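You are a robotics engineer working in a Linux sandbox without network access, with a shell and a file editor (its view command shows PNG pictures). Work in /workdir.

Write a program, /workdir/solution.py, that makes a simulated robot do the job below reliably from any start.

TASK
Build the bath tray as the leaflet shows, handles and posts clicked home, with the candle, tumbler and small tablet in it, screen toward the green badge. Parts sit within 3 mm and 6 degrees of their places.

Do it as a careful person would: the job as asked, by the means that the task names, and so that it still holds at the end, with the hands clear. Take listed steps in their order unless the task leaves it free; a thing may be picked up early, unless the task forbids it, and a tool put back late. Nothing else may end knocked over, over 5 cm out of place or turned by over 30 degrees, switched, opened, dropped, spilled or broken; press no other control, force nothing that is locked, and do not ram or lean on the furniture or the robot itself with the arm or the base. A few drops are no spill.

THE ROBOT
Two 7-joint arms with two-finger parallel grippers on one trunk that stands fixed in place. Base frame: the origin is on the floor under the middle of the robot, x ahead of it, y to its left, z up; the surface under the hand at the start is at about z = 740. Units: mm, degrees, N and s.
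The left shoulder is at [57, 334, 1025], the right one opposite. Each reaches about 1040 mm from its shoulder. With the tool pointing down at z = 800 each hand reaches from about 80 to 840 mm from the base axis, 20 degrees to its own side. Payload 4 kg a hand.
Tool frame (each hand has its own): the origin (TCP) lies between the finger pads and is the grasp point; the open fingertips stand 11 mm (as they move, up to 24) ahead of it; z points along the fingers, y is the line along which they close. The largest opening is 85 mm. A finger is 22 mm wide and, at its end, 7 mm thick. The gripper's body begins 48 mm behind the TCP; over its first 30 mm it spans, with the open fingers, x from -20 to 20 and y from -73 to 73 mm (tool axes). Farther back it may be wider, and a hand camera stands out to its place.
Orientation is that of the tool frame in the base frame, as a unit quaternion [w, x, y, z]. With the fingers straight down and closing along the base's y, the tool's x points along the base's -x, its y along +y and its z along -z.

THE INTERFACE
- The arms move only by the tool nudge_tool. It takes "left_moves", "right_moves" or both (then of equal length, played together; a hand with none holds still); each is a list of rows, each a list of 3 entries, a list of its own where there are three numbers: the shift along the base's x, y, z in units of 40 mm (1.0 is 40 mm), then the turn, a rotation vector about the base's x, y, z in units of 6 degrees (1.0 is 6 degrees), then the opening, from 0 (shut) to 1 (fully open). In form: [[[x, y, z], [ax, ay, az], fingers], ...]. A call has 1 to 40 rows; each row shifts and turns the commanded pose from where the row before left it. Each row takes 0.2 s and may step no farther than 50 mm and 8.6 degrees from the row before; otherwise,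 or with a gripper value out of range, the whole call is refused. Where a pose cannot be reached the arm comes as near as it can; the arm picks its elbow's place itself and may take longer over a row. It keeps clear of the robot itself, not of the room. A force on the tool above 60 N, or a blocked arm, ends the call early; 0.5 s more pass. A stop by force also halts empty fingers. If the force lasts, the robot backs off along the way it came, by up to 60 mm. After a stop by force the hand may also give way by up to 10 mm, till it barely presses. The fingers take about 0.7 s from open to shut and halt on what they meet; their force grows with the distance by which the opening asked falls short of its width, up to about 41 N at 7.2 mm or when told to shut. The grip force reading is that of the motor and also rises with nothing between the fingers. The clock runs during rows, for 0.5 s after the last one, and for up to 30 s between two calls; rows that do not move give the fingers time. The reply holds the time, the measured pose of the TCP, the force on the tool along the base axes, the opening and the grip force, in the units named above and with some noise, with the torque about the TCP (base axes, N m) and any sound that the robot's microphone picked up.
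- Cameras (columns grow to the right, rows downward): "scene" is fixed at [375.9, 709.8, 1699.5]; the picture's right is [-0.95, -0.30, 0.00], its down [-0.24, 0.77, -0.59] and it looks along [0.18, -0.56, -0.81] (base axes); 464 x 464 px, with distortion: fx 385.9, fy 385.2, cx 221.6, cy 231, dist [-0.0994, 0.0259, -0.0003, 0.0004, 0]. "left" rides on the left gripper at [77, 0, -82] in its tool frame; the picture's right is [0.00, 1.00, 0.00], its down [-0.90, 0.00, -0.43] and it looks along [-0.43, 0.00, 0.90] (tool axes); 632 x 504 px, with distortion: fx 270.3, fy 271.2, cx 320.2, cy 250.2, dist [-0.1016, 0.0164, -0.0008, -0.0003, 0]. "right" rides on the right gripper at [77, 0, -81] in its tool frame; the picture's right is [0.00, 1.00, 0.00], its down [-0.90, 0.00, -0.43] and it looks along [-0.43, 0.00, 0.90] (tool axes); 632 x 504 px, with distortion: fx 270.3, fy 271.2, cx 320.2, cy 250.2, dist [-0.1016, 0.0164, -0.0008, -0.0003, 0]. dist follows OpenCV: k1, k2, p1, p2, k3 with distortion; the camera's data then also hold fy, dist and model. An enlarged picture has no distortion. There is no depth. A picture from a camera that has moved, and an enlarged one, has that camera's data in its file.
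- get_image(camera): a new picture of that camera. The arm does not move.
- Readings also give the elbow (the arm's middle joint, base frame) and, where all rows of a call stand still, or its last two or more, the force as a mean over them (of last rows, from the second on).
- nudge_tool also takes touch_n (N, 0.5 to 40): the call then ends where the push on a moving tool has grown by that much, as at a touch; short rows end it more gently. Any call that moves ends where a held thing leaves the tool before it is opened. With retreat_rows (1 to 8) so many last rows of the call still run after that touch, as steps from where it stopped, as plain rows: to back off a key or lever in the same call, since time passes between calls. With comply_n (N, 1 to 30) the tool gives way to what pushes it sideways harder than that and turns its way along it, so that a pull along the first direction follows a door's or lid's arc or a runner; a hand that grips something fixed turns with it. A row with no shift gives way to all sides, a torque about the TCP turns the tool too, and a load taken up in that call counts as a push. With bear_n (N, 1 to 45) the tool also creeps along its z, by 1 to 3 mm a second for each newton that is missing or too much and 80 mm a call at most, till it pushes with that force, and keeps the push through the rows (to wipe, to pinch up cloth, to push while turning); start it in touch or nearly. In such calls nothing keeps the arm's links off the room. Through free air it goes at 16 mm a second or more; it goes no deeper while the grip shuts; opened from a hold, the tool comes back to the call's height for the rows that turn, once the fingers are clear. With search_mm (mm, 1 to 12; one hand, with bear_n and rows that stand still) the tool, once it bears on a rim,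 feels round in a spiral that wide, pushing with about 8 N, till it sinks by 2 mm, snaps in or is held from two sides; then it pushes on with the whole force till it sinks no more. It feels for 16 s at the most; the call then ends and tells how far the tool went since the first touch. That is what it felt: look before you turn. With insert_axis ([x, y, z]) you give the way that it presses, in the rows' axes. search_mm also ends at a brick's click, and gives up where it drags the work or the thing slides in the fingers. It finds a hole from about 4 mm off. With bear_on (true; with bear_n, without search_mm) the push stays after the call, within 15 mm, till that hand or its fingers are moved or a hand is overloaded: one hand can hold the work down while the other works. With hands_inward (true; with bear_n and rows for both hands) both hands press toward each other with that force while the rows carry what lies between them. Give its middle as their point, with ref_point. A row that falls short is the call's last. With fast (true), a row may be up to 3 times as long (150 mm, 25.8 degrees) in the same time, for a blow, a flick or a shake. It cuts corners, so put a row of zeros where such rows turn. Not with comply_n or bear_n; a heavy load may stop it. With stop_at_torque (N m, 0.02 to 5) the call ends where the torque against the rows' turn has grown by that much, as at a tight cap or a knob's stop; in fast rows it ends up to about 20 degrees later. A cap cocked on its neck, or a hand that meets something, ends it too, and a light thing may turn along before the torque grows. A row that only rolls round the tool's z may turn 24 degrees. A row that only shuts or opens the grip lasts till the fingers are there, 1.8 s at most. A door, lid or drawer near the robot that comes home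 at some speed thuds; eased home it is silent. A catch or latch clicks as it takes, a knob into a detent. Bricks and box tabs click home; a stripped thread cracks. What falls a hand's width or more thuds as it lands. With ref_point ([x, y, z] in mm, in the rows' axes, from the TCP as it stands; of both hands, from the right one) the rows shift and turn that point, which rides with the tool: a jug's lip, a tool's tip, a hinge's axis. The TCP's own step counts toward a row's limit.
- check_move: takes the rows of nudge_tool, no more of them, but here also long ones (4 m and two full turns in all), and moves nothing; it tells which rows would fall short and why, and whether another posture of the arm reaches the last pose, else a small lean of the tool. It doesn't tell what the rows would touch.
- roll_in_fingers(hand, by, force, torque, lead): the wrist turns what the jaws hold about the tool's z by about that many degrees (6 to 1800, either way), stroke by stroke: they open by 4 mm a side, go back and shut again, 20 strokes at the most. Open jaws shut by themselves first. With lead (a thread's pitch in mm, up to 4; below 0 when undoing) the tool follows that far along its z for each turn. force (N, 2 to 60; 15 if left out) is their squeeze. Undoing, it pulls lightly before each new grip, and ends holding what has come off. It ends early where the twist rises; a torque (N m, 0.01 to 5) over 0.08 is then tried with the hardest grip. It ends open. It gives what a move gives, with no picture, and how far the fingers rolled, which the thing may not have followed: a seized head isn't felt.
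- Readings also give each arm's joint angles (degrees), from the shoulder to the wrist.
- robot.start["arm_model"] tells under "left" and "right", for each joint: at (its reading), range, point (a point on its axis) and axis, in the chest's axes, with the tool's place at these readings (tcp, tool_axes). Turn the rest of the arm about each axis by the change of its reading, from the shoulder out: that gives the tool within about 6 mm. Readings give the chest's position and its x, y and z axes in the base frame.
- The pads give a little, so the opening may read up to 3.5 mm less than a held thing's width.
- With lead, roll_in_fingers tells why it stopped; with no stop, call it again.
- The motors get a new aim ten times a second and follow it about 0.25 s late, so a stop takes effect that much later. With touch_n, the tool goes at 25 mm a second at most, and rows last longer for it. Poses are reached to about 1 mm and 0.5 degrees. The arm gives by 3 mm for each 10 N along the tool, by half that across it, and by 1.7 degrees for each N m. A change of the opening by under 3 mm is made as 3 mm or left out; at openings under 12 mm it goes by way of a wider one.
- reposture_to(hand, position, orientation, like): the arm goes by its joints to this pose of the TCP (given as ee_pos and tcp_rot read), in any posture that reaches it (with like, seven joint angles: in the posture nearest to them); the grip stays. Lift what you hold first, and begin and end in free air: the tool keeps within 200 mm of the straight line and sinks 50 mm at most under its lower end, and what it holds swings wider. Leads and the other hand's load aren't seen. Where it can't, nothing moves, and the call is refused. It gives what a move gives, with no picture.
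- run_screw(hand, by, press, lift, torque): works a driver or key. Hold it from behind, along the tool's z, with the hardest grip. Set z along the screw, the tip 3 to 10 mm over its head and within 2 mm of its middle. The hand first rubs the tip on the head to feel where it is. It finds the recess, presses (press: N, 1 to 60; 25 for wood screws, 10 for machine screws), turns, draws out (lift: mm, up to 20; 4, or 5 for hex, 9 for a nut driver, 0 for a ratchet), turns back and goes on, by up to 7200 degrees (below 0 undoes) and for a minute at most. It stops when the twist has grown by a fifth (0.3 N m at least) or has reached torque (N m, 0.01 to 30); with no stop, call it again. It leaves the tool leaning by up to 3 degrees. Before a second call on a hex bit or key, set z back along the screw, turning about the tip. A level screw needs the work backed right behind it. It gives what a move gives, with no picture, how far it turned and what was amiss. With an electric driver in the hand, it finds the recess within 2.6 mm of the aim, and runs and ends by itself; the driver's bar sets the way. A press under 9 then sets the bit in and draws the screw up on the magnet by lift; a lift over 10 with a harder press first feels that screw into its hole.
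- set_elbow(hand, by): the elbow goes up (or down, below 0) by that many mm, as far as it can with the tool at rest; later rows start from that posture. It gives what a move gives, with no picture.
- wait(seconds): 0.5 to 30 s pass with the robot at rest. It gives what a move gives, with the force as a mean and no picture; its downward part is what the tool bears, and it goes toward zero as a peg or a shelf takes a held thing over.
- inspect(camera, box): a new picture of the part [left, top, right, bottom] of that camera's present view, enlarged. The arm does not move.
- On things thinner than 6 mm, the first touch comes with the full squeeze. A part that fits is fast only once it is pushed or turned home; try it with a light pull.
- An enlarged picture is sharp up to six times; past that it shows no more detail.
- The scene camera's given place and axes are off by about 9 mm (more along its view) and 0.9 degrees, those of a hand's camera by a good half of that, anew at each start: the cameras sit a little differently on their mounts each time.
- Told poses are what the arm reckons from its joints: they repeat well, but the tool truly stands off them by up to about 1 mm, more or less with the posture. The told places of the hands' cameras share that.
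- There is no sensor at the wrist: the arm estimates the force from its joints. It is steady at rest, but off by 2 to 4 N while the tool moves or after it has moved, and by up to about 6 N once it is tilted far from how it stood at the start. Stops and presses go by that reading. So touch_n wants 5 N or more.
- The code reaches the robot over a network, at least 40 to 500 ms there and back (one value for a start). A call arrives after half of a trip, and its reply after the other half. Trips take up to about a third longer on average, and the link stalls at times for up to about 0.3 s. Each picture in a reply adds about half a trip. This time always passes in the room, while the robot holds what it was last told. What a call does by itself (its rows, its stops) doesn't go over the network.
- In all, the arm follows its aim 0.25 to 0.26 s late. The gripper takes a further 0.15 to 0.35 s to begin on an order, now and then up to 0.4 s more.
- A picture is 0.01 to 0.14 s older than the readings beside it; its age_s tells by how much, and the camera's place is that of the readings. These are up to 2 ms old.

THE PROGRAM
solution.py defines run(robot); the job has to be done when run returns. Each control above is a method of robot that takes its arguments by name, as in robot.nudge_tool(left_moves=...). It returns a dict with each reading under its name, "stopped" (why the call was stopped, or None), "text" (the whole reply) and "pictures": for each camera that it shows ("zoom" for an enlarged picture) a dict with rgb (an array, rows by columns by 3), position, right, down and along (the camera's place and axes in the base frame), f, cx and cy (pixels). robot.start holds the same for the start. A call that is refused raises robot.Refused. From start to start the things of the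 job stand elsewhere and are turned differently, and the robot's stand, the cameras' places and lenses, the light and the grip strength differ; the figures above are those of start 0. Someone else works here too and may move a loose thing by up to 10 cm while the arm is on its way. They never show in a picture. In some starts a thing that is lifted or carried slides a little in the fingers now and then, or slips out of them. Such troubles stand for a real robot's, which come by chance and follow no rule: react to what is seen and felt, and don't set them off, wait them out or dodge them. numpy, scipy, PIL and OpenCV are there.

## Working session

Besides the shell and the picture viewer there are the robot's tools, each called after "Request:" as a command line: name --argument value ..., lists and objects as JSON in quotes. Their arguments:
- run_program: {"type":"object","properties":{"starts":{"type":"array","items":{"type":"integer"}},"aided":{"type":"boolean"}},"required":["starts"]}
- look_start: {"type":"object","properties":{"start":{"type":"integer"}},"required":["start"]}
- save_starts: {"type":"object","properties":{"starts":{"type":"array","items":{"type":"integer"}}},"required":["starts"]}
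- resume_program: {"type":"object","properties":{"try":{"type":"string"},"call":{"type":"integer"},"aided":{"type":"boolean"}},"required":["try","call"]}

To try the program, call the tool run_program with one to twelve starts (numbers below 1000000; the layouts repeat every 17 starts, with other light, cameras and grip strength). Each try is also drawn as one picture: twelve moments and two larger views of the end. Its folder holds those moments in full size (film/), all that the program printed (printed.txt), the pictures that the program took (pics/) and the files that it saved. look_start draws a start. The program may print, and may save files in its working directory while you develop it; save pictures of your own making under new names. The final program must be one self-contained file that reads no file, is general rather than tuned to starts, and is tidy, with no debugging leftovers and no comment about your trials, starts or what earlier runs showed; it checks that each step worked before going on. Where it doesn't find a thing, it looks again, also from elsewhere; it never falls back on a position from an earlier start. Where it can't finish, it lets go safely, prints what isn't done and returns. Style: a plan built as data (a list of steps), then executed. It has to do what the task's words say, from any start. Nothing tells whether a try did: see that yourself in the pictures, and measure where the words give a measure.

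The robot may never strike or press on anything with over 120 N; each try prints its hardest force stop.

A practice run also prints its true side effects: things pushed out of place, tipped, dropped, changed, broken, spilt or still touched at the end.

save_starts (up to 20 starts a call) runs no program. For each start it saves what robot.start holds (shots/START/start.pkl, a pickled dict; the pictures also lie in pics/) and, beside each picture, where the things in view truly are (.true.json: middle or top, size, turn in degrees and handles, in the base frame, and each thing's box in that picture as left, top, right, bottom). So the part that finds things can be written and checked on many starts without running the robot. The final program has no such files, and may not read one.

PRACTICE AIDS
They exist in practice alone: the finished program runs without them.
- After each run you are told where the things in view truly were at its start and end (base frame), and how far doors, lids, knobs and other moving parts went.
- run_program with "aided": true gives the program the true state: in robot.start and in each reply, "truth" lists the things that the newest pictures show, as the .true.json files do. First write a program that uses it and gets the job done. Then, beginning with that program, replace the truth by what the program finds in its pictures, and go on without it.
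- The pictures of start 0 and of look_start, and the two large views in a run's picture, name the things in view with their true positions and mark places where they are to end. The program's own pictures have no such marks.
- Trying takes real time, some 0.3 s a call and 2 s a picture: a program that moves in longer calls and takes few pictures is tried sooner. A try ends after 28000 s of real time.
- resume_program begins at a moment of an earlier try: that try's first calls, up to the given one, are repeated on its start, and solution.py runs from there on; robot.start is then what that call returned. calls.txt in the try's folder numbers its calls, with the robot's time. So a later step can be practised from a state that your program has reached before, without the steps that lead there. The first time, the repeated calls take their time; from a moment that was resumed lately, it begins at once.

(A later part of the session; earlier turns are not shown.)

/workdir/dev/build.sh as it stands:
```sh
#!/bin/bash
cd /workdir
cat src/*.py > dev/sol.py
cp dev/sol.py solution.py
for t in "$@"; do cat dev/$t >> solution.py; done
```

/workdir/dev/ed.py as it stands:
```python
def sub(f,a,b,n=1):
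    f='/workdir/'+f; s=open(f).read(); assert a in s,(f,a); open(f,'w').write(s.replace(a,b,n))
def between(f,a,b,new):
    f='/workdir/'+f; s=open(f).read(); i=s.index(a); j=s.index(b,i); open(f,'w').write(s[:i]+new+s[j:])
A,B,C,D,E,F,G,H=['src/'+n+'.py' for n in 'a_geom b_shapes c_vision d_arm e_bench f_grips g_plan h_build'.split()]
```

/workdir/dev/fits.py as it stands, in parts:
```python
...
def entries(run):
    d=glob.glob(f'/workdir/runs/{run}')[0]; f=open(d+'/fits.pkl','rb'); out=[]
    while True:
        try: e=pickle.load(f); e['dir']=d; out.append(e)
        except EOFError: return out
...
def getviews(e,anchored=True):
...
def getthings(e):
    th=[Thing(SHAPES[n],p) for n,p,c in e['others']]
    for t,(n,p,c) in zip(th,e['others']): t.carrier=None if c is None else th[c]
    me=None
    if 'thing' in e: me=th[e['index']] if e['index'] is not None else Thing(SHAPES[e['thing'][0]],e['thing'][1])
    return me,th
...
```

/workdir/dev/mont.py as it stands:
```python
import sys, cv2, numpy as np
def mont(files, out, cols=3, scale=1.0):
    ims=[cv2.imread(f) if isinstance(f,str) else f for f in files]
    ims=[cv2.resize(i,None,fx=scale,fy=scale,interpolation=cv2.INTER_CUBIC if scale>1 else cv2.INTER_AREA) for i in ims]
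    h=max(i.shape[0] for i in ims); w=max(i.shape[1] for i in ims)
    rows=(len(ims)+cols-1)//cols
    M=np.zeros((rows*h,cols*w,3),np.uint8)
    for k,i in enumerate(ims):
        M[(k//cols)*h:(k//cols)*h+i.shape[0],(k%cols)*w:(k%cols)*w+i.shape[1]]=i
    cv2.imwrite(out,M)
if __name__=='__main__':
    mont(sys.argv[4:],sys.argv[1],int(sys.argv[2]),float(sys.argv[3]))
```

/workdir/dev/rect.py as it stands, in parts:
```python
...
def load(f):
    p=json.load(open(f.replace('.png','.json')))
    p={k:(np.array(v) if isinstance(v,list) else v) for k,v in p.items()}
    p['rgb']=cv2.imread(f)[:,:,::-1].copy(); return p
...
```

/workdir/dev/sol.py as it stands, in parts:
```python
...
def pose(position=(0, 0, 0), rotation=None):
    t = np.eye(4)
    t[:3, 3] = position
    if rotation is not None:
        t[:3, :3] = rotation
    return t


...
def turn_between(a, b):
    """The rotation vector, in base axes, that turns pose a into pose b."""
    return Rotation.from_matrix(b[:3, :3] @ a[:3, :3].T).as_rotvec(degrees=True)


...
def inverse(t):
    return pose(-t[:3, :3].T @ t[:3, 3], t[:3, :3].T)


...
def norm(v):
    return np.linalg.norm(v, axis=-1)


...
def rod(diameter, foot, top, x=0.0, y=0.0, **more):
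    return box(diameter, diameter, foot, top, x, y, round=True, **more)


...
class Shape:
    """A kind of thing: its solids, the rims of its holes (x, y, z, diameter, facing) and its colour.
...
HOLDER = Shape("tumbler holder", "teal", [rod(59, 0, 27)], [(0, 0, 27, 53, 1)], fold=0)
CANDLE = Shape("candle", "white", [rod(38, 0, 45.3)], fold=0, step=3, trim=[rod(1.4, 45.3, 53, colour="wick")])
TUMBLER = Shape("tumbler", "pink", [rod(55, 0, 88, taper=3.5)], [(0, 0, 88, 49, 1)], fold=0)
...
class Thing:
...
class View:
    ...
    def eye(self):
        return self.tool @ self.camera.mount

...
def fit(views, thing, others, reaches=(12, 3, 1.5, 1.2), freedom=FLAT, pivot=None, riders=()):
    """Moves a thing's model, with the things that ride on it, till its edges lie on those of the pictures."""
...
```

View /workdir/dev/m.png

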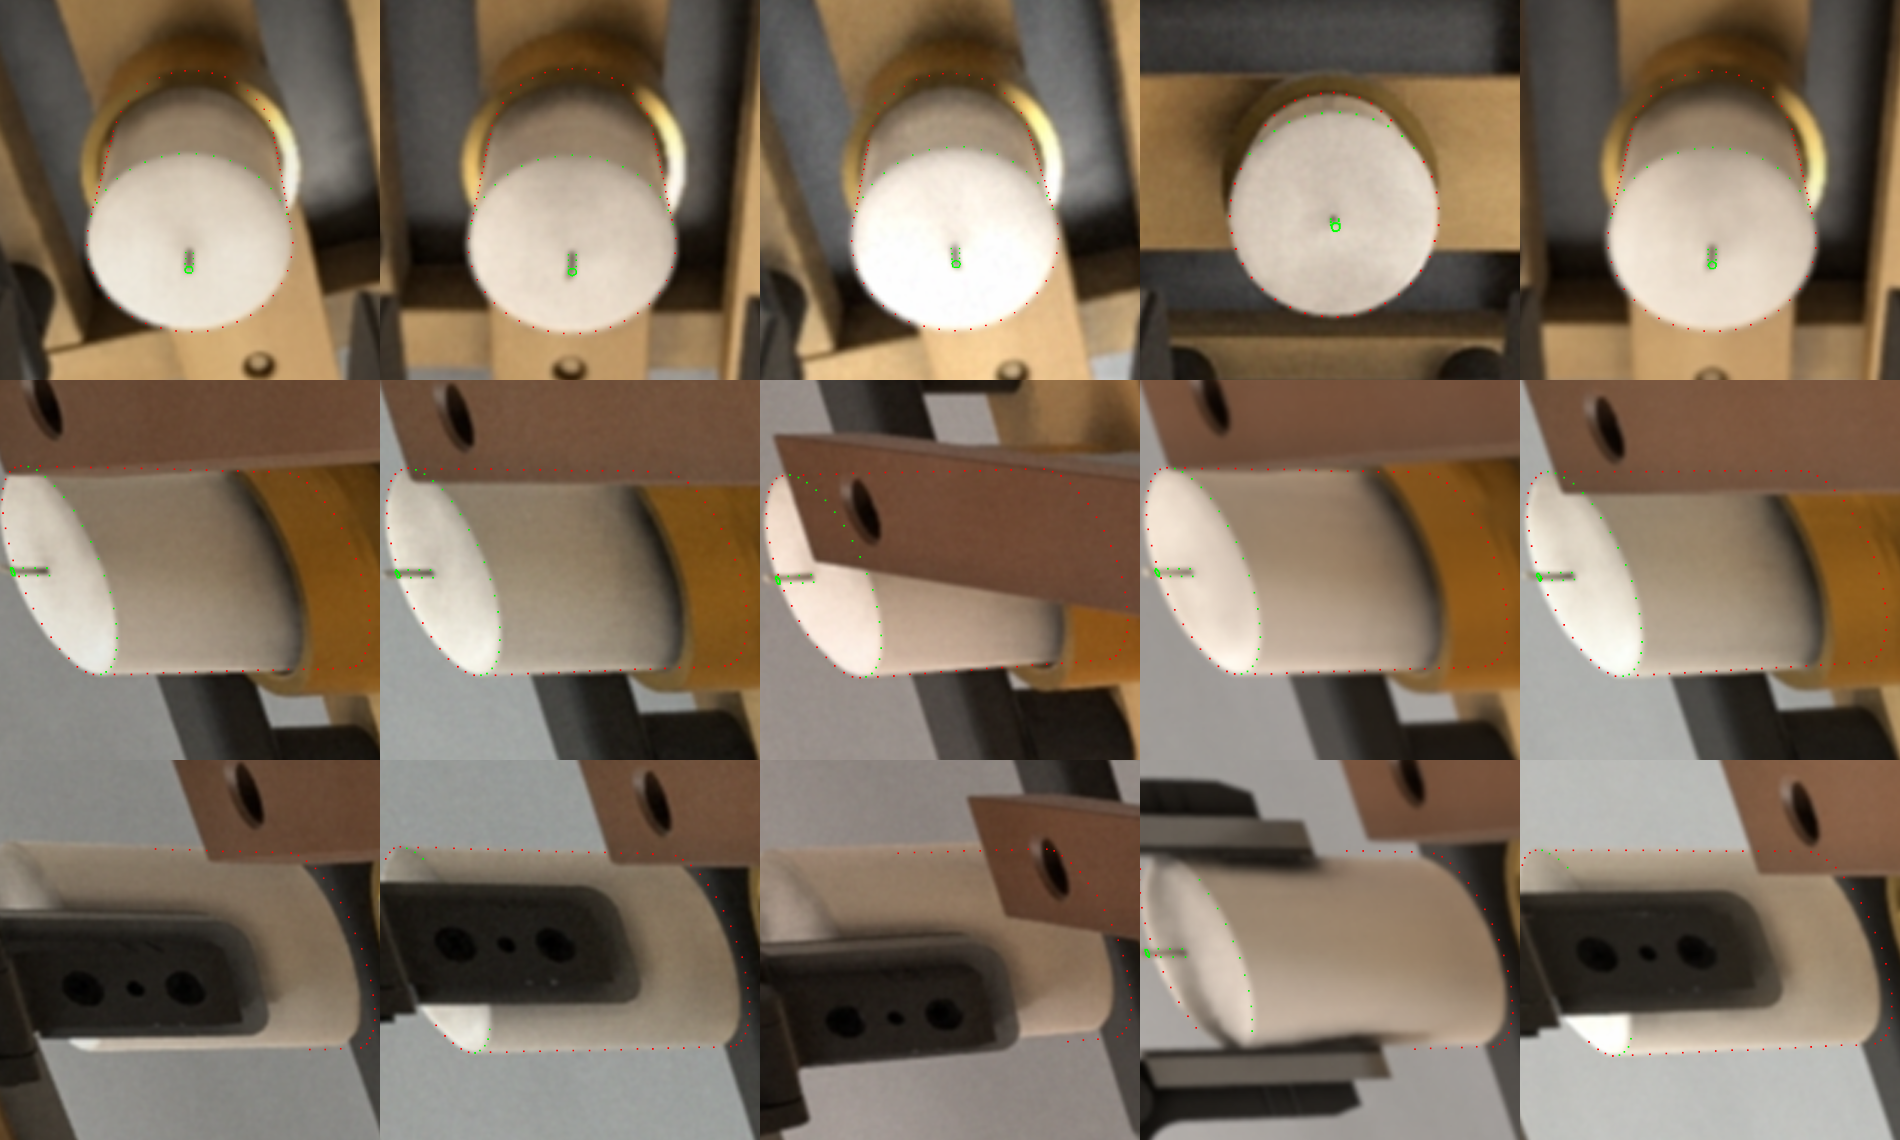

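```bash
cd /workdir/dev; cat > t61.py <<'EOF'
from fits import *
data=[]
for run in ('030_start333','030_start335','025_start313','023_start302','024_start309','024_start310','020_start237','030_start336'):
    es=[e for e in entries(run) if e.get('thing',[0])[0]=='candle']
    for e in [e for e in es if e['who']=='measure_load'][:2]+[e for e in es if e['who']=='confirm'][:1]:
        me,th=getthings(e); data.append((e,getviews(e),[t for t in th if t is not me]))
print(data[0][0]['args'])
def score(D,H,h,d,t):
    S=Shape('candle','white',[rod(D,h,H,taper=t)]+([rod(d,0,h)] if h else []),fold=0,step=3,trim=[rod(1.4,H,53,colour='wick')]); out=[]
    for e,vs,th in data:
        f=fit(vs,Thing(S,e['thing'][1]),th,(3,1.5,1.2),(1,1,2,.7,.7,.1) if e['who']!='confirm' else (3,3,.3,.1,.1,.1)); out.append((f.support,f.weakest,f.count,(f.pose-e['thing'][1])[2,3]))
    out=np.array(out); k=np.array([e['who']=='confirm' for e,_,_ in data]); return out[~k].mean(0).round(3),out[k].mean(0).round(3)
print('old',*score(38,45.3,0,0,0))
for t in (0,0.5,1):
  for h,d in ((1.5,32),(2,30),(2,34),(2.5,30),(2.5,33),(3,30),(3,32),(3,34),(4,32),(4,34),(5,34)): print(t,h,d,*score(38,45.3,h,d,t),flush=True)
EOF
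python t61.py
```

```text
((2.5, 1, 7, 1.5, 4, 1.5), array([[ 9.69231512e-01, -2.46132727e-01, -2.99279123e-03,
         5.57158314e+02],
       [-2.46150922e-01, -9.69159871e-01, -1.17842645e-02,
         1.67460055e+02],
       [-6.69521094e-20,  1.21583588e-02, -9.99926084e-01,
         8.60800888e+02],
       [ 0.00000000e+00,  0.00000000e+00,  0.00000000e+00,
         1.00000000e+00]]))
old [  0.649   0.535 101.875  -0.525] [ 7.9900e-01  6.5800e-01  1.0275e+02 -3.9000e-02]
0 1.5 32 [  0.761   0.656 108.688  -0.378] [ 8.38e-01  7.13e-01  1.01e+02 -4.20e-02]
0 2 30 [  0.797   0.706 107.562  -0.527] [ 8.49e-01  7.43e-01  1.01e+02 -4.40e-02]
0 2 34 [  0.763   0.686 111.75   -0.442] [ 8.49e-01  7.43e-01  1.01e+02 -4.40e-02]
0 2.5 30 [  0.801   0.722 108.812  -0.526] [ 8.61e-01  7.66e-01  1.01e+02 -4.40e-02]
0 2.5 33 [  0.778   0.695 111.312  -0.478] [ 8.61e-01  7.66e-01  1.01e+02 -4.40e-02]
0 3 30 [  0.763   0.681 109.25   -0.529] [ 8.56e-01  7.63e-01  1.01e+02 -4.30e-02]
0 3 32 [  0.759   0.671 110.75   -0.488] [ 8.56e-01  7.63e-01  1.01e+02 -4.30e-02]
0 3 34 [  0.734   0.623 112.312  -0.513] [ 8.56e-01  7.63e-01  1.01e+02 -4.30e-02]
0 4 32 [  0.699   0.595 110.25   -0.448] [ 8.570e-01  7.640e-01  9.925e+01 -3.600e-02]
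0 4 34 [  0.678   0.557 116.5    -0.454] [ 8.570e-01  7.640e-01  9.925e+01 -3.600e-02]
0 5 34 [  0.646   0.533 117.812  -0.429] [ 8.5000e-01  7.6500e-01  1.0175e+02 -3.0000e-02]
0.5 1.5 32 [  0.815   0.725 110.812  -0.349] [ 8.53000e-01  7.59000e-01  1.00875e+02 -2.70000e-02]
0.5 2 30 [  0.83    0.752 109.312  -0.482] [ 8.49000e-01  7.56000e-01  1.00875e+02 -2.50000e-02]
0.5 2 34 [  0.78    0.705 115.625  -0.424] [ 8.49000e-01  7.56000e-01  1.00875e+02 -2.50000e-02]
0.5 2.5 30 [  0.8     0.723 110.125  -0.52 ] [ 8.46000e-01  7.53000e-01  1.00875e+02 -2.20000e-02]
0.5 2.5 33 [  0.773   0.689 112.25   -0.477] [ 8.46000e-01  7.53000e-01  1.00875e+02 -2.20000e-02]
0.5 3 30 [  0.747   0.662 110.25   -0.517] [ 8.47000e-01  7.58000e-01  1.00875e+02 -2.00000e-02]
0.5 3 32 [  0.736   0.646 111.25   -0.46 ] [ 8.47000e-01  7.58000e-01  1.00875e+02 -2.00000e-02]
0.5 3 34 [  0.71    0.605 119.5    -0.447] [ 8.400e-01  7.580e-01  1.035e+02 -1.800e-02]
0.5 4 32 [  0.645   0.557 113.688  -0.428] [ 8.4400e-01  7.5600e-01  9.9125e+01 -1.6000e-02]
0.5 4 34 [  0.639   0.545 120.875  -0.398] [ 8.29000e-01  7.53000e-01  1.04875e+02 -1.30000e-02]
0.5 5 34 [  0.609   0.528 122.312  -0.388] [ 8.09000e-01  7.22000e-01  1.06125e+02 -1.40000e-02]
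1 1.5 32 [  0.794   0.69  111.688  -0.367] [ 7.86e-01  7.07e-01  9.70e+01 -1.80e-02]
1 2 30 [  0.784   0.679 110.25   -0.504] [ 7.850e-01  7.030e-01  1.005e+02 -1.800e-02]
1 2 34 [  0.712   0.624 123.688  -0.422] [ 7.78000e-01  7.07000e-01  1.07375e+02 -1.50000e-02]
1 2.5 30 [  0.702   0.604 110.75   -0.515] [ 7.800e-01  7.000e-01  1.005e+02 -1.800e-02]
1 2.5 33 [  0.664   0.58  119.562  -0.435] [ 7.640e-01  6.820e-01  1.035e+02 -1.600e-02]
1 3 30 [  0.656   0.565 110.375  -0.511] [ 7.690e-01  6.980e-01  1.005e+02 -1.800e-02]
1 3 32 [  0.632   0.54  116.75   -0.444] [ 7.690e-01  6.980e-01  1.005e+02 -1.800e-02]
1 3 34 [  0.63    0.538 126.312  -0.389] [ 7.4700e-01  6.7900e-01  1.0875e+02 -1.4000e-02]
1 4 32 [  0.579   0.491 118.625  -0.438] [ 7.33000e-01  6.39000e-01  1.01375e+02 -2.00000e-02]
1 4 34 [  0.583   0.501 125.812  -0.359] [ 7.26000e-01  6.58000e-01  1.07875e+02 -1.70000e-02]
1 5 34 [  0.559   0.476 126.188  -0.365] [ 7.00000e-01  6.03000e-01  1.08375e+02 -1.80000e-02]
```

```bash
cd /workdir/dev && python - <<'EOF'
s=open('t61.py').read(); s=s[:s.index("print('old'")].replace("print(data[0][0]['args'])","np.set_printoptions(suppress=True)")
exec(s)
for D,H,h,d,t in ((38,45.3,2,30,.5),(37.6,45.3,2,30,0),(37.6,45.3,2,30,.3),(37.2,45.3,2,30,0),(37.6,45,2,30,0),(37.6,44.6,2,30,0),(37.6,45,2,28,0),(37.6,45,1.7,30,0),(37.6,45,2,32,0),(38,45,2,30,.4)): print(D,H,h,d,t,*score(D,H,h,d,t))
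EOF
python - <<'EOF'
import json,glob,os,numpy as np
out=[]
for f in sorted(glob.glob('/workdir/runs/032_start337/pics/*.json')):
    if 'zoom' in f or 'scene' in f: continue
    p=json.load(open(f)); z=0.9*np.array(p['along'])-0.43*np.array(p['down']); k=int(os.path.basename(f)[:3])
    if 375<k<500: out.append(f"{os.path.basename(f)[:5]}:{np.degrees(np.arccos(-z[2]/np.linalg.norm(z))):.0f}@{p['position'][2]:.0f}")
print(*out)
EOF
```

```text
38 45.3 2 30 0.5 [  0.83    0.752 109.312  -0.482] [  0.849   0.756 100.875  -0.025]
37.6 45.3 2 30 0 [  0.823   0.741 108.     -0.394] [  0.892   0.811 101.     -0.018]
37.6 45.3 2 30 0.3 [  0.829   0.754 109.062  -0.381] [  0.889   0.81  100.875  -0.006]
37.2 45.3 2 30 0 [  0.826   0.745 107.125  -0.286] [  0.889   0.806 103.375   0.039]
37.6 45 2 30 0 [  0.821   0.741 107.812  -0.188] [  0.895   0.816 101.     -0.003]
37.6 44.6 2 30 0 [  0.78    0.685 107.625   0.144] [  0.898   0.82  101.      0.016]
37.6 45 2 28 0 [  0.805   0.721 105.188  -0.184] [  0.895   0.816 101.     -0.003]
37.6 45 1.7 30 0 [  0.815   0.736 106.625  -0.167] [  0.896   0.815 101.     -0.005]
37.6 45 2 32 0 [  0.812   0.732 110.125  -0.115] [  0.895   0.816 101.     -0.003]
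38 45 2 30 0.4 [  0.823   0.75  108.812  -0.302] [  0.862   0.771 100.875  -0.022]
378_l:1@980 386_l:1@961 389_l:1@980 397_l:0@960 402_l:1@951 408_l:0@957 416_l:0@1034 418_l:0@1034 421_l:0@1033 423_l:0@1034 425_l:0@1034 427_l:0@1034 438_l:0@955 445_l:0@978 448_l:1@962 453_l:0@942 456_l:1@962 462_l:0@942 467_l:0@993 480_l:7@910 486_l:60@1002 489_l:55@994 496_l:54@971
```

```bash
cd /workdir/dev && cat > e18.py <<'EOF'
from ed import *
sub(B,'''CANDLE = Shape("candle", "white", [rod(38, 0, 45.3)], fold=0, step=3, trim=[rod(1.4, 45.3, 53, colour="wick")])''',
'''CANDLE = Shape("candle", "white", [rod(37.6, 2, 45.2), rod(30, 0, 2)], fold=0, step=3,
               trim=[rod(1.4, 45.2, 53, colour="wick")])''')
EOF
python e18.py && ./build.sh && cat > t62.py <<'EOF'
from fits import *
out=[]
for d in sorted(glob.glob('/workdir/runs/02[0345]_*')+glob.glob('/workdir/runs/030_*')+glob.glob('/workdir/runs/02[127]_*'))[int(sys.argv[1])::2]:
    if not os.path.exists(d+'/fits.pkl'): continue
    for e in entries(os.path.basename(d)):
        if e['who']!='measure_load' or e['thing'][0] in ('plain slat','grooved ledge'): continue
        try: me,th=getthings(e); vs=getviews(e)
        except Exception as x: break
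        fr,pivot=e['args']; row=[]
        for re_,sc in (((3,1.5,1.2),.3),((10,3,1.5,1.2),1),((28,10,3,1.5,1.2),3)):
            f=fit(vs,me,th,re_,np.multiply(fr,sc),pivot); m=inverse(pivot)@f.pose@inverse(me.pose)@pivot
            row.append((f.support,f.weakest,f.count,*m[:3,3],*turn_between(np.eye(4),m)))
            if f.support>0.88: break
        out.append((d[-12:],e['n'],me.shape.name,row))
    pickle.dump(out,open(f's{sys.argv[1]}.pkl','wb'))
EOF
(timeout 570 python t62.py 0 > o1.txt 2>&1 &); timeout 570 python t62.py 1; sleep 5; cat o1.txt; pgrep -f t62.py
```

```text
(no output)
```

```bash
cd /workdir/dev && cat > t63.py <<'EOF'
import pickle,numpy as np
D=pickle.load(open('s0.pkl','rb'))+pickle.load(open('s1.pkl','rb')); print(len(D),len({d[0] for d in D}))
for run,n,name,row in sorted(D,key=lambda d:d[2]):
    b=0
    for k in range(1,len(row)):
        if row[k][0]>row[b][0]+0.08 and row[k][1]>row[b][1]-0.1 and row[k][2]>row[b][2]/2: b=k
    if b:
        a,r=row[0],row[b]
        print(run[:3],run[-3:],n,name[:7],b,f'{a[0]:.2f}/{a[1]:.2f}/{a[2]} > {r[0]:.2f}/{r[1]:.2f}/{r[2]}',*(f'{x:.0f}' for x in r[3:6]),'|',*(f'{x:.0f}' for x in r[6:]))
c=np.array([d[3][0][:3] for d in D if d[2]=='candle']); print(np.quantile(c,(.05,.5),axis=0))
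EOF
python t63.py
```

```text
1945 42
022 281 943 back ba 1 0.86/0.25/123 > 0.96/0.88/125 -1 0 0 | 0 0 -0
022 281 965 back ba 1 0.46/0.37/159 > 0.92/0.89/128 1 0 -2 | -0 -8 0
020 234 411 back ba 2 0.83/0.71/195 > 0.91/0.79/191 0 1 1 | 5 -0 0
021 268 532 back ba 2 0.79/0.77/170 > 0.94/0.84/205 0 1 1 | 6 -0 -0
022 284 715 back ba 1 0.66/0.35/134 > 0.94/0.91/137 1 0 3 | -0 -5 -0
025 317 457 back ba 1 0.80/0.77/162 > 0.92/0.84/166 -0 1 -1 | -0 0 -1
020 235 508 candle 1 0.73/0.59/85 > 0.83/0.69/82 -1 1 0 | 0 -0 -0
020 235 516 candle 1 0.47/0.41/42 > 0.65/0.54/42 0 -0 -0 | 0 -3 0
020 237 465 candle 1 0.67/0.57/90 > 0.77/0.69/90 -1 1 0 | 0 0 -0
020 237 468 candle 1 0.48/0.42/84 > 0.89/0.87/85 -2 0 2 | 0 -3 0
022 281 1692 candle 1 0.52/0.42/107 > 0.69/0.65/107 -0 1 0 | 0 -1 0
025 314 479 candle 1 0.68/0.46/48 > 0.81/0.74/48 1 0 -1 | -0 0 -0
020 248 488 candle 1 0.43/0.33/92 > 0.85/0.76/97 -2 0 2 | -0 -1 0
021 257 838 candle 1 0.35/0.28/115 > 0.86/0.77/118 -2 0 4 | -0 3 -0
021 257 841 candle 1 0.56/0.43/124 > 0.92/0.84/119 -1 -0 1 | -0 4 0
021 268 775 candle 1 0.49/0.38/94 > 0.65/0.56/96 -2 0 2 | 0 1 -0
021 268 778 candle 1 0.66/0.52/97 > 0.79/0.70/97 -0 -0 4 | -0 -0 0
022 284 874 candle 1 0.61/0.52/124 > 0.79/0.69/121 -1 0 2 | -1 2 0
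022 284 885 candle 1 0.64/0.61/123 > 0.74/0.68/133 -0 0 -1 | -0 -3 -0
022 284 892 candle 1 0.36/0.28/59 > 0.52/0.38/117 -1 -0 -4 | 0 -3 0
022 284 895 candle 1 0.32/0.26/104 > 0.58/0.54/128 2 0 6 | -1 -11 -0
023 303 486 candle 1 0.63/0.51/86 > 0.77/0.61/84 1 -0 0 | 0 -0 -0
023 303 489 candle 1 0.69/0.61/81 > 0.83/0.75/79 1 -0 -1 | 0 -0 -0
025 313 453 candle 1 0.72/0.61/77 > 0.80/0.72/78 1 0 -1 | 0 -0 0
030 332 485 candle 1 0.83/0.74/94 > 0.92/0.86/96 0 1 1 | 0 -0 -0
020 235 267 handle 1 0.53/0.31/225 > 0.78/0.66/235 3 1 -1 | 0 0 -1
020 237 273 handle 1 0.73/0.47/223 > 0.81/0.69/225 -2 1 -2 | 0 1 0
021 256 432 handle 2 0.67/0.61/142 > 0.76/0.67/129 -0 1 -2 | -5 -0 -0
021 260 282 handle 1 0.53/0.52/120 > 0.63/0.48/110 -1 -0 -0 | 0 3 -0
022 276 312 handle 2 0.80/0.73/223 > 0.89/0.81/222 1 0 -1 | 7 0 -0
022 281 349 handle 1 0.62/0.50/141 > 0.84/0.79/117 -0 1 -0 | 0 -0 0
023 300 259 handle 2 0.68/0.62/104 > 0.80/0.62/83 -0 -0 0 | 0 -5 0
023 300 264 handle 1 0.42/0.25/177 > 0.66/0.64/161 -0 0 -0 | 1 5 -1
023 302 229 handle 1 0.60/0.51/126 > 0.81/0.72/122 -0 -0 -0 | 0 4 -0
023 302 254 handle 2 0.75/0.62/231 > 0.84/0.83/220 -0 0 1 | -5 0 -0
023 302 276 handle 2 0.62/0.53/122 > 0.71/0.62/126 -3 0 3 | -0 -0 -0
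023 302 293 handle 1 0.72/0.56/228 > 0.84/0.81/230 -2 0 4 | -0 0 -0
024 306 232 handle 2 0.64/0.42/216 > 0.74/0.58/214 -0 1 1 | 2 -0 -0
025 312 249 handle 2 0.62/0.48/129 > 0.73/0.63/131 -0 1 0 | 0 -0 0
025 314 251 handle 1 0.79/0.65/148 > 0.89/0.88/147 1 0 -0 | 1 0 1
025 314 263 handle 2 0.69/0.65/122 > 0.79/0.73/118 0 0 -2 | 5 -0 -0
025 316 210 handle 2 0.69/0.49/213 > 0.77/0.53/240 -2 0 2 | 1 -0 -0
025 316 220 handle 1 0.58/0.28/225 > 0.88/0.82/224 4 -0 -1 | 1 0 -0
025 316 251 handle 1 0.67/0.58/75 > 0.76/0.68/69 1 0 -0 | 1 -2 -0
025 316 256 handle 2 0.51/0.38/151 > 0.73/0.58/165 -3 -1 1 | -3 2 -2
025 316 267 handle 1 0.77/0.68/143 > 0.87/0.84/142 3 0 -1 | 1 0 0
030 331 257 handle 2 0.81/0.68/229 > 0.89/0.80/238 -2 -0 -0 | 6 0 -0
030 331 295 handle 1 0.68/0.57/102 > 0.84/0.79/100 1 0 -1 | 1 0 1
030 331 321 handle 2 0.71/0.68/143 > 0.80/0.72/131 -0 0 -1 | 4 0 -0
030 333 221 handle 2 0.80/0.74/222 > 0.88/0.84/227 1 0 -0 | 2 -0 0
030 333 250 handle 2 0.62/0.55/106 > 0.87/0.59/93 0 -0 0 | -1 5 0
030 333 255 handle 1 0.52/0.24/196 > 0.67/0.65/187 -1 -0 1 | -0 -5 -0
030 333 266 handle 1 0.78/0.70/140 > 0.88/0.86/139 2 1 -1 | -0 -0 0
020 234 213 handle 1 0.64/0.55/207 > 0.74/0.62/208 -1 0 1 | 1 -0 -0
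020 236 228 handle 2 0.81/0.74/231 > 0.90/0.83/224 0 -0 -1 | 7 0 -0
021 268 321 handle 2 0.68/0.62/146 > 0.90/0.79/120 -0 1 -0 | -0 -0 0
022 277 377 handle 1 0.58/0.34/183 > 0.72/0.66/191 3 -0 1 | -0 -2 -0
023 305 266 handle 1 0.68/0.61/146 > 0.84/0.80/117 -1 0 -0 | 0 0 1
024 307 255 handle 2 0.53/0.49/98 > 0.81/0.77/96 -0 -1 0 | -4 -6 -0
024 307 260 handle 2 0.42/0.27/161 > 0.72/0.60/198 -3 0 1 | 3 13 -0
024 309 295 handle 2 0.69/0.63/79 > 0.84/0.81/55 0 0 0 | -1 -2 -0
024 309 300 handle 1 0.44/0.22/153 > 0.73/0.60/173 -0 -0 0 | 0 4 1
024 309 312 handle 1 0.57/0.44/233 > 0.80/0.75/238 -2 0 4 | 0 -0 0
024 311 281 handle 2 0.79/0.74/150 > 0.92/0.82/117 1 0 -0 | 1 -5 0
025 317 262 handle 1 0.55/0.26/232 > 0.77/0.71/225 4 1 -1 | 0 -0 -0
025 317 298 handle 1 0.71/0.68/93 > 0.80/0.74/91 0 -0 -1 | -0 -1 -0
025 317 313 handle 1 0.76/0.73/139 > 0.90/0.84/133 2 1 -2 | -1 -1 0
030 336 267 handle 1 0.53/0.52/119 > 0.77/0.70/109 1 1 -2 | 0 3 0
030 336 272 handle 1 0.62/0.49/205 > 0.72/0.48/212 -2 0 3 | 0 -0 0
021 260 195 peg sla 1 0.14/0.13/287 > 0.94/0.90/308 -1 0 11 | -0 -1 0
021 260 223 peg sla 2 0.72/0.68/207 > 0.83/0.81/205 -0 1 -1 | 0 0 2
021 256 599 post 1 0.71/0.56/64 > 0.92/0.84/66 0 0 2 | -0 -4 0
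021 256 611 post 1 0.75/0.65/62 > 0.93/0.86/66 -0 0 2 | -0 -5 0
021 256 623 post 1 0.69/0.55/62 > 0.98/0.92/66 -0 0 2 | -0 -4 0
021 256 635 post 1 0.76/0.60/62 > 0.96/0.87/66 0 0 1 | -0 -4 0
021 256 647 post 1 0.72/0.58/63 > 0.96/0.84/66 0 0 1 | -0 -5 0
022 281 776 post 2 0.55/0.49/87 > 0.69/0.49/96 -11 3 2 | -1 6 0
020 248 367 post 1 0.81/0.63/42 > 0.91/0.76/44 0 -0 0 | 1 0 -0
021 257 405 post 1 0.83/0.54/71 > 0.95/0.86/69 -0 1 1 | -0 -0 0
021 257 459 post 1 0.64/0.48/38 > 0.74/0.64/43 0 -0 5 | 0 -0 1
023 301 336 post 1 0.75/0.59/44 > 0.88/0.78/48 -0 0 -3 | 0 -0 -0
025 315 308 post 1 0.82/0.64/71 > 0.96/0.92/71 -1 0 1 | -1 -1 -0
025 317 393 post 1 0.68/0.46/56 > 0.84/0.54/56 0 0 3 | 1 3 -0
027 303 309 post 1 0.60/0.17/24 > 0.77/0.37/26 -0 0 1 | -0 -2 0
027 303 321 post 1 0.85/0.58/87 > 0.97/0.92/89 3 0 -0 | -0 -1 -0
030 336 365 post 1 0.76/0.47/51 > 0.85/0.78/47 -0 -0 0 | 0 0 -0
021 260 67 socket  1 0.47/0.36/390 > 0.84/0.78/386 -3 -1 1 | 0 2 5
025 312 63 socket  1 0.29/0.24/351 > 0.83/0.75/330 0 -1 -1 | 1 -1 7
020 236 510 tablet 1 0.83/0.71/237 > 0.93/0.70/242 -0 0 1 | 0 -1 0
022 277 1226 tablet 2 0.40/0.30/224 > 0.85/0.69/356 -0 0 23 | -3 -1 -0
022 277 1229 tablet 1 0.47/0.32/227 > 0.87/0.67/357 -0 0 12 | -3 -1 -0
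022 277 1237 tablet 1 0.51/0.49/358 > 0.69/0.62/358 -0 -0 1 | -2 -1 1
024 307 553 tablet 1 0.84/0.75/230 > 0.96/0.72/230 -0 1 0 | 0 -0 0
020 237 500 tumbler 1 0.74/0.68/114 > 0.85/0.77/115 -0 1 0 | 1 -0 -0
021 256 1013 tumbler 1 0.75/0.69/77 > 0.85/0.77/76 -1 1 0 | 0 1 -1
021 256 1029 tumbler 1 0.73/0.43/187 > 0.94/0.88/187 -1 0 -0 | -1 -0 -0
021 260 901 tumbler 2 0.83/0.77/142 > 0.92/0.89/142 -0 -0 0 | 1 0 0
022 281 1735 tumbler 1 0.77/0.65/143 > 0.85/0.79/143 0 0 -1 | 1 0 -0
021 257 888 tumbler 1 0.70/0.56/147 > 0.80/0.76/157 1 1 1 | 1 -1 1
021 257 898 tumbler 1 0.78/0.44/178 > 0.89/0.82/178 -0 1 -1 | -1 -2 -0
021 268 860 tumbler 1 0.84/0.78/81 > 0.92/0.88/82 -1 0 3 | -0 0 -0
021 268 887 tumbler 1 0.67/0.33/155 > 0.92/0.77/154 -1 1 0 | -1 -0 -0
022 277 1181 tumbler 2 0.70/0.49/77 > 0.78/0.53/76 -2 -0 1 | 0 1 -1
022 277 1196 tumbler 1 0.55/0.22/174 > 0.88/0.80/175 -1 -1 -1 | 2 -0 0
022 284 971 tumbler 1 0.61/0.51/157 > 0.85/0.78/159 -4 -0 1 | -1 1 -0
020 237 420 tumbler 1 0.82/0.70/95 > 0.93/0.91/96 0 1 -0 | -0 -0 0
021 268 718 votive  1 0.64/0.57/33 > 0.76/0.69/33 -1 0 -0 | -0 1 0
[[ 0.49646708  0.4165753  42.        ]
 [ 0.83253081  0.74688557 90.        ]]
```

```bash
cd /workdir && ls src dev | head -120 && wc -l src/*.py solution.py && cat dev/build.sh && cat dev/ed.py
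```

```text
dev:
all11.sh
all13.sh
base.py
bench_0.pkl
bench_1.pkl
bench_10.pkl
bench_11.pkl
bench_12.pkl
bench_13.pkl
bench_14.pkl
bench_2.pkl
bench_3.pkl
bench_4.pkl
bench_5.pkl
bench_6.pkl
bench_7.pkl
bench_8.pkl
bench_9.pkl
build.sh
cal.py
cal_3.pkl
cal_35.pkl
cal_51.pkl
cal_53.pkl
cal_55.pkl
cal_56.pkl
cal_57.pkl
cal_58.pkl
cal_60.pkl
cal_61.pkl
cal_62.pkl
cal_63.pkl
cal_64.pkl
cal_65.pkl
cal_8.pkl
data.py
e1.py
e10.py
e11.py
e12.py
e13.py
e14.py
e15.py
e16.py
e17.py
e18.py
e2.py
e3.py
e4.py
e5.py
e6.py
e7.py
e8.py
e9.py
ed.py
ev.sh
final_candidate.py
fits.py
good_020.py
good_024.py
good_028.py
good_029.py
kin.py
lint.py
m.png
m2.png
m51.py
mont.py
o1.txt
o2.txt
raw.py
rec.py
rect.py
replay.py
res331.pkl
s0.pkl
s1.pkl
s2.pkl
sec.sh
sol.py
src_before_tidy
t1.py
t10.py
t11.py
t12.py
t13.py
t2.py
t20.py
t21.py
t22.py
t23.py
t24.py
t25.py
t26.py
t27.py
t28.py
t29.py
t3.py
t30.py
t31.py
t32.py
t33.py
t34.py
t35.py
t36.py
t37.py
t38.py
t39.py
t4.py
t40.py
t41.py
t42.py
t43.py
t44.py
t45.py
t46.py
t47.py
t48.py
t49.py
    81 src/a_geom.py
   238 src/b_shapes.py
   424 src/c_vision.py
   201 src/d_arm.py
   216 src/e_bench.py
   345 src/f_grips.py
    48 src/g_plan.py
   586 src/h_build.py
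  2139 solution.py
  4278 total
#!/bin/bash
cd /workdir
cat src/*.py > dev/sol.py
cp dev/sol.py solution.py
for t in "$@"; do cat dev/$t >> solution.py; done
def sub(f,a,b,n=1):
    f='/workdir/'+f; s=open(f).read(); assert a in s,(f,a); open(f,'w').write(s.replace(a,b,n))
def between(f,a,b,new):
    f='/workdir/'+f; s=open(f).read(); i=s.index(a); j=s.index(b,i); open(f,'w').write(s[:i]+new+s[j:])
A,B,C,D,E,F,G,H=['src/'+n+'.py' for n in 'a_geom b_shapes c_vision d_arm e_bench f_grips g_plan h_build'.split()]
```

```bash
cd /workdir && grep -n "^def \|^class \|^    def " src/*.py | awk -F: '{print $1":"$2": "$3}' | cut -c1-150
```

```text
src/a_geom.py:21: def pose(position=(0, 0, 0), rotation=None)
src/a_geom.py:29: def turn(vector)
src/a_geom.py:34: def turn_between(a, b)
src/a_geom.py:39: def planar(x, y, z, yaw=0.0)
src/a_geom.py:43: def shifted(t, by)
src/a_geom.py:47: def inverse(t)
src/a_geom.py:51: def apply(t, points)
src/a_geom.py:55: def norm(v)
src/a_geom.py:59: def unit(v)
src/a_geom.py:63: def angle(a, b)
src/a_geom.py:67: def heading(v)
src/a_geom.py:71: def glide(a, b, laps=0, step=40.0, turn_step=7.5)
src/b_shapes.py:5: class Solid
src/b_shapes.py:14:     def corners(self, grow=0.0)
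src/b_shapes.py:21:     def edges(self, step)
src/b_shapes.py:39: def circle(n)
src/b_shapes.py:44: def ring_edges(centre, radius, facing, outward, step)
src/b_shapes.py:49: def box(length, width, foot, top, x=0.0, y=0.0, within=pose(), **more)
src/b_shapes.py:53: def rod(diameter, foot, top, x=0.0, y=0.0, **more)
src/b_shapes.py:57: class Bodies
src/b_shapes.py:60:     def __init__(self, placed)
src/b_shapes.py:67:     def local(self, points, which)
src/b_shapes.py:70:     def distance(self, points, limit=60.0)
src/b_shapes.py:82:     def hide(self, points, eye, grow=0.0)
src/b_shapes.py:101: class Shape
src/b_shapes.py:109:     def __init__(self, name, colour, solids, holes=(), fold=2, step=4.0, slices=(0.2, 0.85), mark=None, trim=())
src/b_shapes.py:134:     def seen_edges(self, eye)
src/b_shapes.py:159:     def flips(self, t)
src/b_shapes.py:165:     def resting(self, rotation, level=TABLE)
src/b_shapes.py:171: def through_holes(spacing, top)
src/b_shapes.py:211: def fingertip(width)
src/b_shapes.py:216: def hand_solids(width)
src/b_shapes.py:218:     def link(side, a, b, broad, thick)
src/c_vision.py:5: class Thing
src/c_vision.py:11:     def middle(self)
src/c_vision.py:15:     def points(self)
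src/c_vision.py:19:     def fitted(self)
src/c_vision.py:23: def bodies_of(things)
src/c_vision.py:27: def ramp(value, low, high)
src/c_vision.py:31: def camera_pose(picture)
src/c_vision.py:36: class Camera
src/c_vision.py:39:     def __init__(self, picture, tool)
src/c_vision.py:51:     def matrix_of(picture)
src/c_vision.py:56: class View
src/c_vision.py:59:     def __init__(self, picture, camera, width, tool)
src/c_vision.py:77:     def eye(self)
src/c_vision.py:80:     def project(self, points)
src/c_vision.py:87:     def sample(image, pixels, way=cv2.INTER_LINEAR)
src/c_vision.py:91:     def shows(self, points)
src/c_vision.py:96:     def cover(self, placed, grow=0.0)
src/c_vision.py:106:     def without(self, hand)
src/c_vision.py:112:     def tones(self)
src/c_vision.py:121:     def streaks(self, values, width)
src/c_vision.py:126:     def colour(self, name)
src/c_vision.py:156: class Edges
src/c_vision.py:167:     def joined(many)
src/c_vision.py:171: def match_edges(view, thing, screens, reach, creases=True)
src/c_vision.py:208: def searched_step(rows, edges, reach, freedom)
src/c_vision.py:223: def robust_step(rows, edges, reach, stiffness, pull)
src/c_vision.py:234: def nudged(t, pivot, step)
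src/c_vision.py:239: def motion_rows(edges, pivot)
src/c_vision.py:250: class Fit
src/c_vision.py:256:     def beats(self, share)
src/c_vision.py:260: def fit(views, thing, others, reaches=(12, 3, 1.5, 1.2), freedom=FLAT, pivot=None, riders=())
src/c_vision.py:288: def refit(views, thing, others, freedom, pivot=None)
src/c_vision.py:301: def leaning_fit(views, thing, others)
src/c_vision.py:314: def standout(views, thing, others)
src/c_vision.py:328: def darkness(views, thing, spot)
src/c_vision.py:341: def calibrate(camera, views, things)
src/c_vision.py:365: def propose(views, shape, rest, known, area, count, yaws=None, atop=False)
src/d_arm.py:8: class Chain
src/d_arm.py:11:     def __init__(self, start, side)
src/d_arm.py:24:     def in_lane(self, points, spare=0.0)
src/d_arm.py:29:     def forward(self, joints)
src/d_arm.py:40:     def solve(self, joints, goal, rounds=6)
src/d_arm.py:52:     def allows(self, joints)
src/d_arm.py:59:     def elbow(self, joints)
src/d_arm.py:62:     def follow(self, joints, path)
src/d_arm.py:70:     def within_reach(self, tool, spare=0.0)
src/d_arm.py:76:     def aloft(self, tool, level, righted=False)
src/d_arm.py:82:     def posture(self, goal)
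src/d_arm.py:99: class Trouble(Exception)
src/d_arm.py:103: class DeadEnd(Exception)
src/d_arm.py:107: class Arm
src/d_arm.py:110:     def __init__(self, robot, side)
src/d_arm.py:122:     def note(self, reply)
src/d_arm.py:131:     def hand(self)
src/d_arm.py:134:     def listen(self, reply)
src/d_arm.py:138:     def play(self, path, opening=None, rest=0, **options)
src/d_arm.py:161:     def look(self, points=None)
src/d_arm.py:175:     def snapshot(self, window=None)
src/d_arm.py:180:     def raise_elbow(self)
src/d_arm.py:187:     def reposture(self, goal)
src/d_arm.py:197: def tool_down(x, y, z, camera_heading)
src/e_bench.py:13: class Item
src/e_bench.py:30: def spun(thing, by)
src/e_bench.py:35: def marked(views, thing)
src/e_bench.py:43: class Bench
src/e_bench.py:46:     def __init__(self, frame)
src/e_bench.py:52:     def riders(self, thing)
src/e_bench.py:55:     def loose(self, shape)
src/e_bench.py:58:     def without(self, *left_out)
src/e_bench.py:61:     def like(self, shape)
src/e_bench.py:65:     def move(self, thing, to)
src/e_bench.py:70:     def forget(self, thing)
src/e_bench.py:73:     def missing(self, item)
src/e_bench.py:76:     def gone(self, views)
src/e_bench.py:87:     def supports(self, thing)
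src/e_bench.py:94:     def possible(self, views, thing)
src/e_bench.py:99:     def find(self, views, item, area)
src/e_bench.py:127:     def settled(self, thing)
src/e_bench.py:138:     def tumbled(self, views, shape, area, hunches)
src/e_bench.py:160:     def way_up(self, views, thing)
src/e_bench.py:169:     def add(self, views, thing)
src/e_bench.py:183:     def fit_tray(self, views, reaches, freedom)
src/e_bench.py:188:     def measure_tray(self, views)
src/e_bench.py:198:     def find_tray(self, views)
src/e_bench.py:209:     def anchor(self, view)
src/f_grips.py:5: class Site
src/f_grips.py:16:     def grips(self)
src/f_grips.py:24: def along_a_strip(height, width, **more)
src/f_grips.py:57: def hand_points(width)
src/f_grips.py:70: def hand_fits(tool, width, obstacles, spare=0.0)
src/f_grips.py:76: def widest_gap(tool, width, obstacles, gaps=GAPS)
src/f_grips.py:87: def strain(chain, tools)
src/f_grips.py:105: def easiest(choices, width, things, spare=0.0)
src/f_grips.py:117: class Move
src/f_grips.py:128:     def grasp(self)
src/f_grips.py:135: def alike(shape, place)
src/f_grips.py:140: def moves(arms, thing, goal, others, fall=0.0, leeway=np.zeros(3), shunned=())
src/f_grips.py:163:     def checked(test, tool, *more)
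src/f_grips.py:169:     def spares_it(grip, width)
src/f_grips.py:172:     def lacks(tool, width)
src/f_grips.py:192: def best_move(*args, **more)
src/f_grips.py:196: def free_spots(bench, thing, near)
src/f_grips.py:209: def hands_clear(first, second)
src/f_grips.py:219: def best_handover(arms, bench, thing, goal, shunned=())
src/f_grips.py:231:     def at_ease(halt, *both)
src/f_grips.py:259: def nearest_rest(thing)
src/f_grips.py:265: def best_relay(arms, bench, thing, goal, shunned=())
src/f_grips.py:288: def best_push(arms, bench, thing)
src/f_grips.py:313: def way_to(arm, goal, things)
src/f_grips.py:324:     def room(tool, bodies=obstacles)
src/g_plan.py:5: class Step
src/g_plan.py:15:     def final(self)
src/g_plan.py:18:     def met_by(self, actual, tray)
src/g_plan.py:28:     def __str__(self)
src/h_build.py:10: class Builder
src/h_build.py:13:     def __init__(self, robot)
src/h_build.py:20:     def other(self, arm)
src/h_build.py:23:     def part_at(self, step)
src/h_build.py:31:     def undone(self)
src/h_build.py:36:     def park(self, arm)
src/h_build.py:46:     def travel(self, arm, goal, opening=None, alone=True)
src/h_build.py:68:     def go(self, arm, path, opening=None, **options)
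src/h_build.py:80:     def slide(self, arm, goal, step=40.0, **options)
src/h_build.py:84:     def ease_down(self, arm, goal)
src/h_build.py:99:     def survey(self)
src/h_build.py:116:     def take_in(self, pictures)
src/h_build.py:139:     def face_badge(self)
src/h_build.py:151:     def look_from(self, eye, target, arms=None)
src/h_build.py:165:     def look_around(self, centre, points=None)
src/h_build.py:174:     def side_view(self, arm, thing)
src/h_build.py:180:     def front_view(self, thing)
src/h_build.py:191:     def lose(self, *things)
src/h_build.py:196:     def take_stock(self, views, area)
src/h_build.py:204:     def examine(self, thing)
src/h_build.py:213:     def trail(self, thing)
src/h_build.py:219:     def search(self, shape, *last_seen)
src/h_build.py:240:     def review(self)
src/h_build.py:247:     def confirm(self, arm, thing)
src/h_build.py:265:     def measure_load(self, arm, views)
src/h_build.py:277:     def parts_for(self, step)
src/h_build.py:296:     def choose(self, step, parts, shunned)
src/h_build.py:311:     def push(self, thing)
src/h_build.py:322:     def grip(self, move)
src/h_build.py:340:     def pick(self, move)
src/h_build.py:351:     def hand_over(self, first, second)
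src/h_build.py:371:     def let_go(self, arm, opening=None)
src/h_build.py:382:     def lean_back(self, arm, lean)
src/h_build.py:391:     def set_down(self, arm, goal)
src/h_build.py:407:     def put_back(self, arm)
src/h_build.py:419:     def insert(self, move, step)
src/h_build.py:464:     def check(self, arm, thing, step)
src/h_build.py:483:     def press(self, step)
src/h_build.py:506:     def bring(self, step, shunned)
src/h_build.py:530:     def recover(self)
src/h_build.py:542:     def attempt(self, step, shunned)
src/h_build.py:555:     def build(self)
src/h_build.py:568:     def stand_clear(self)
src/h_build.py:577: def run(robot)
```

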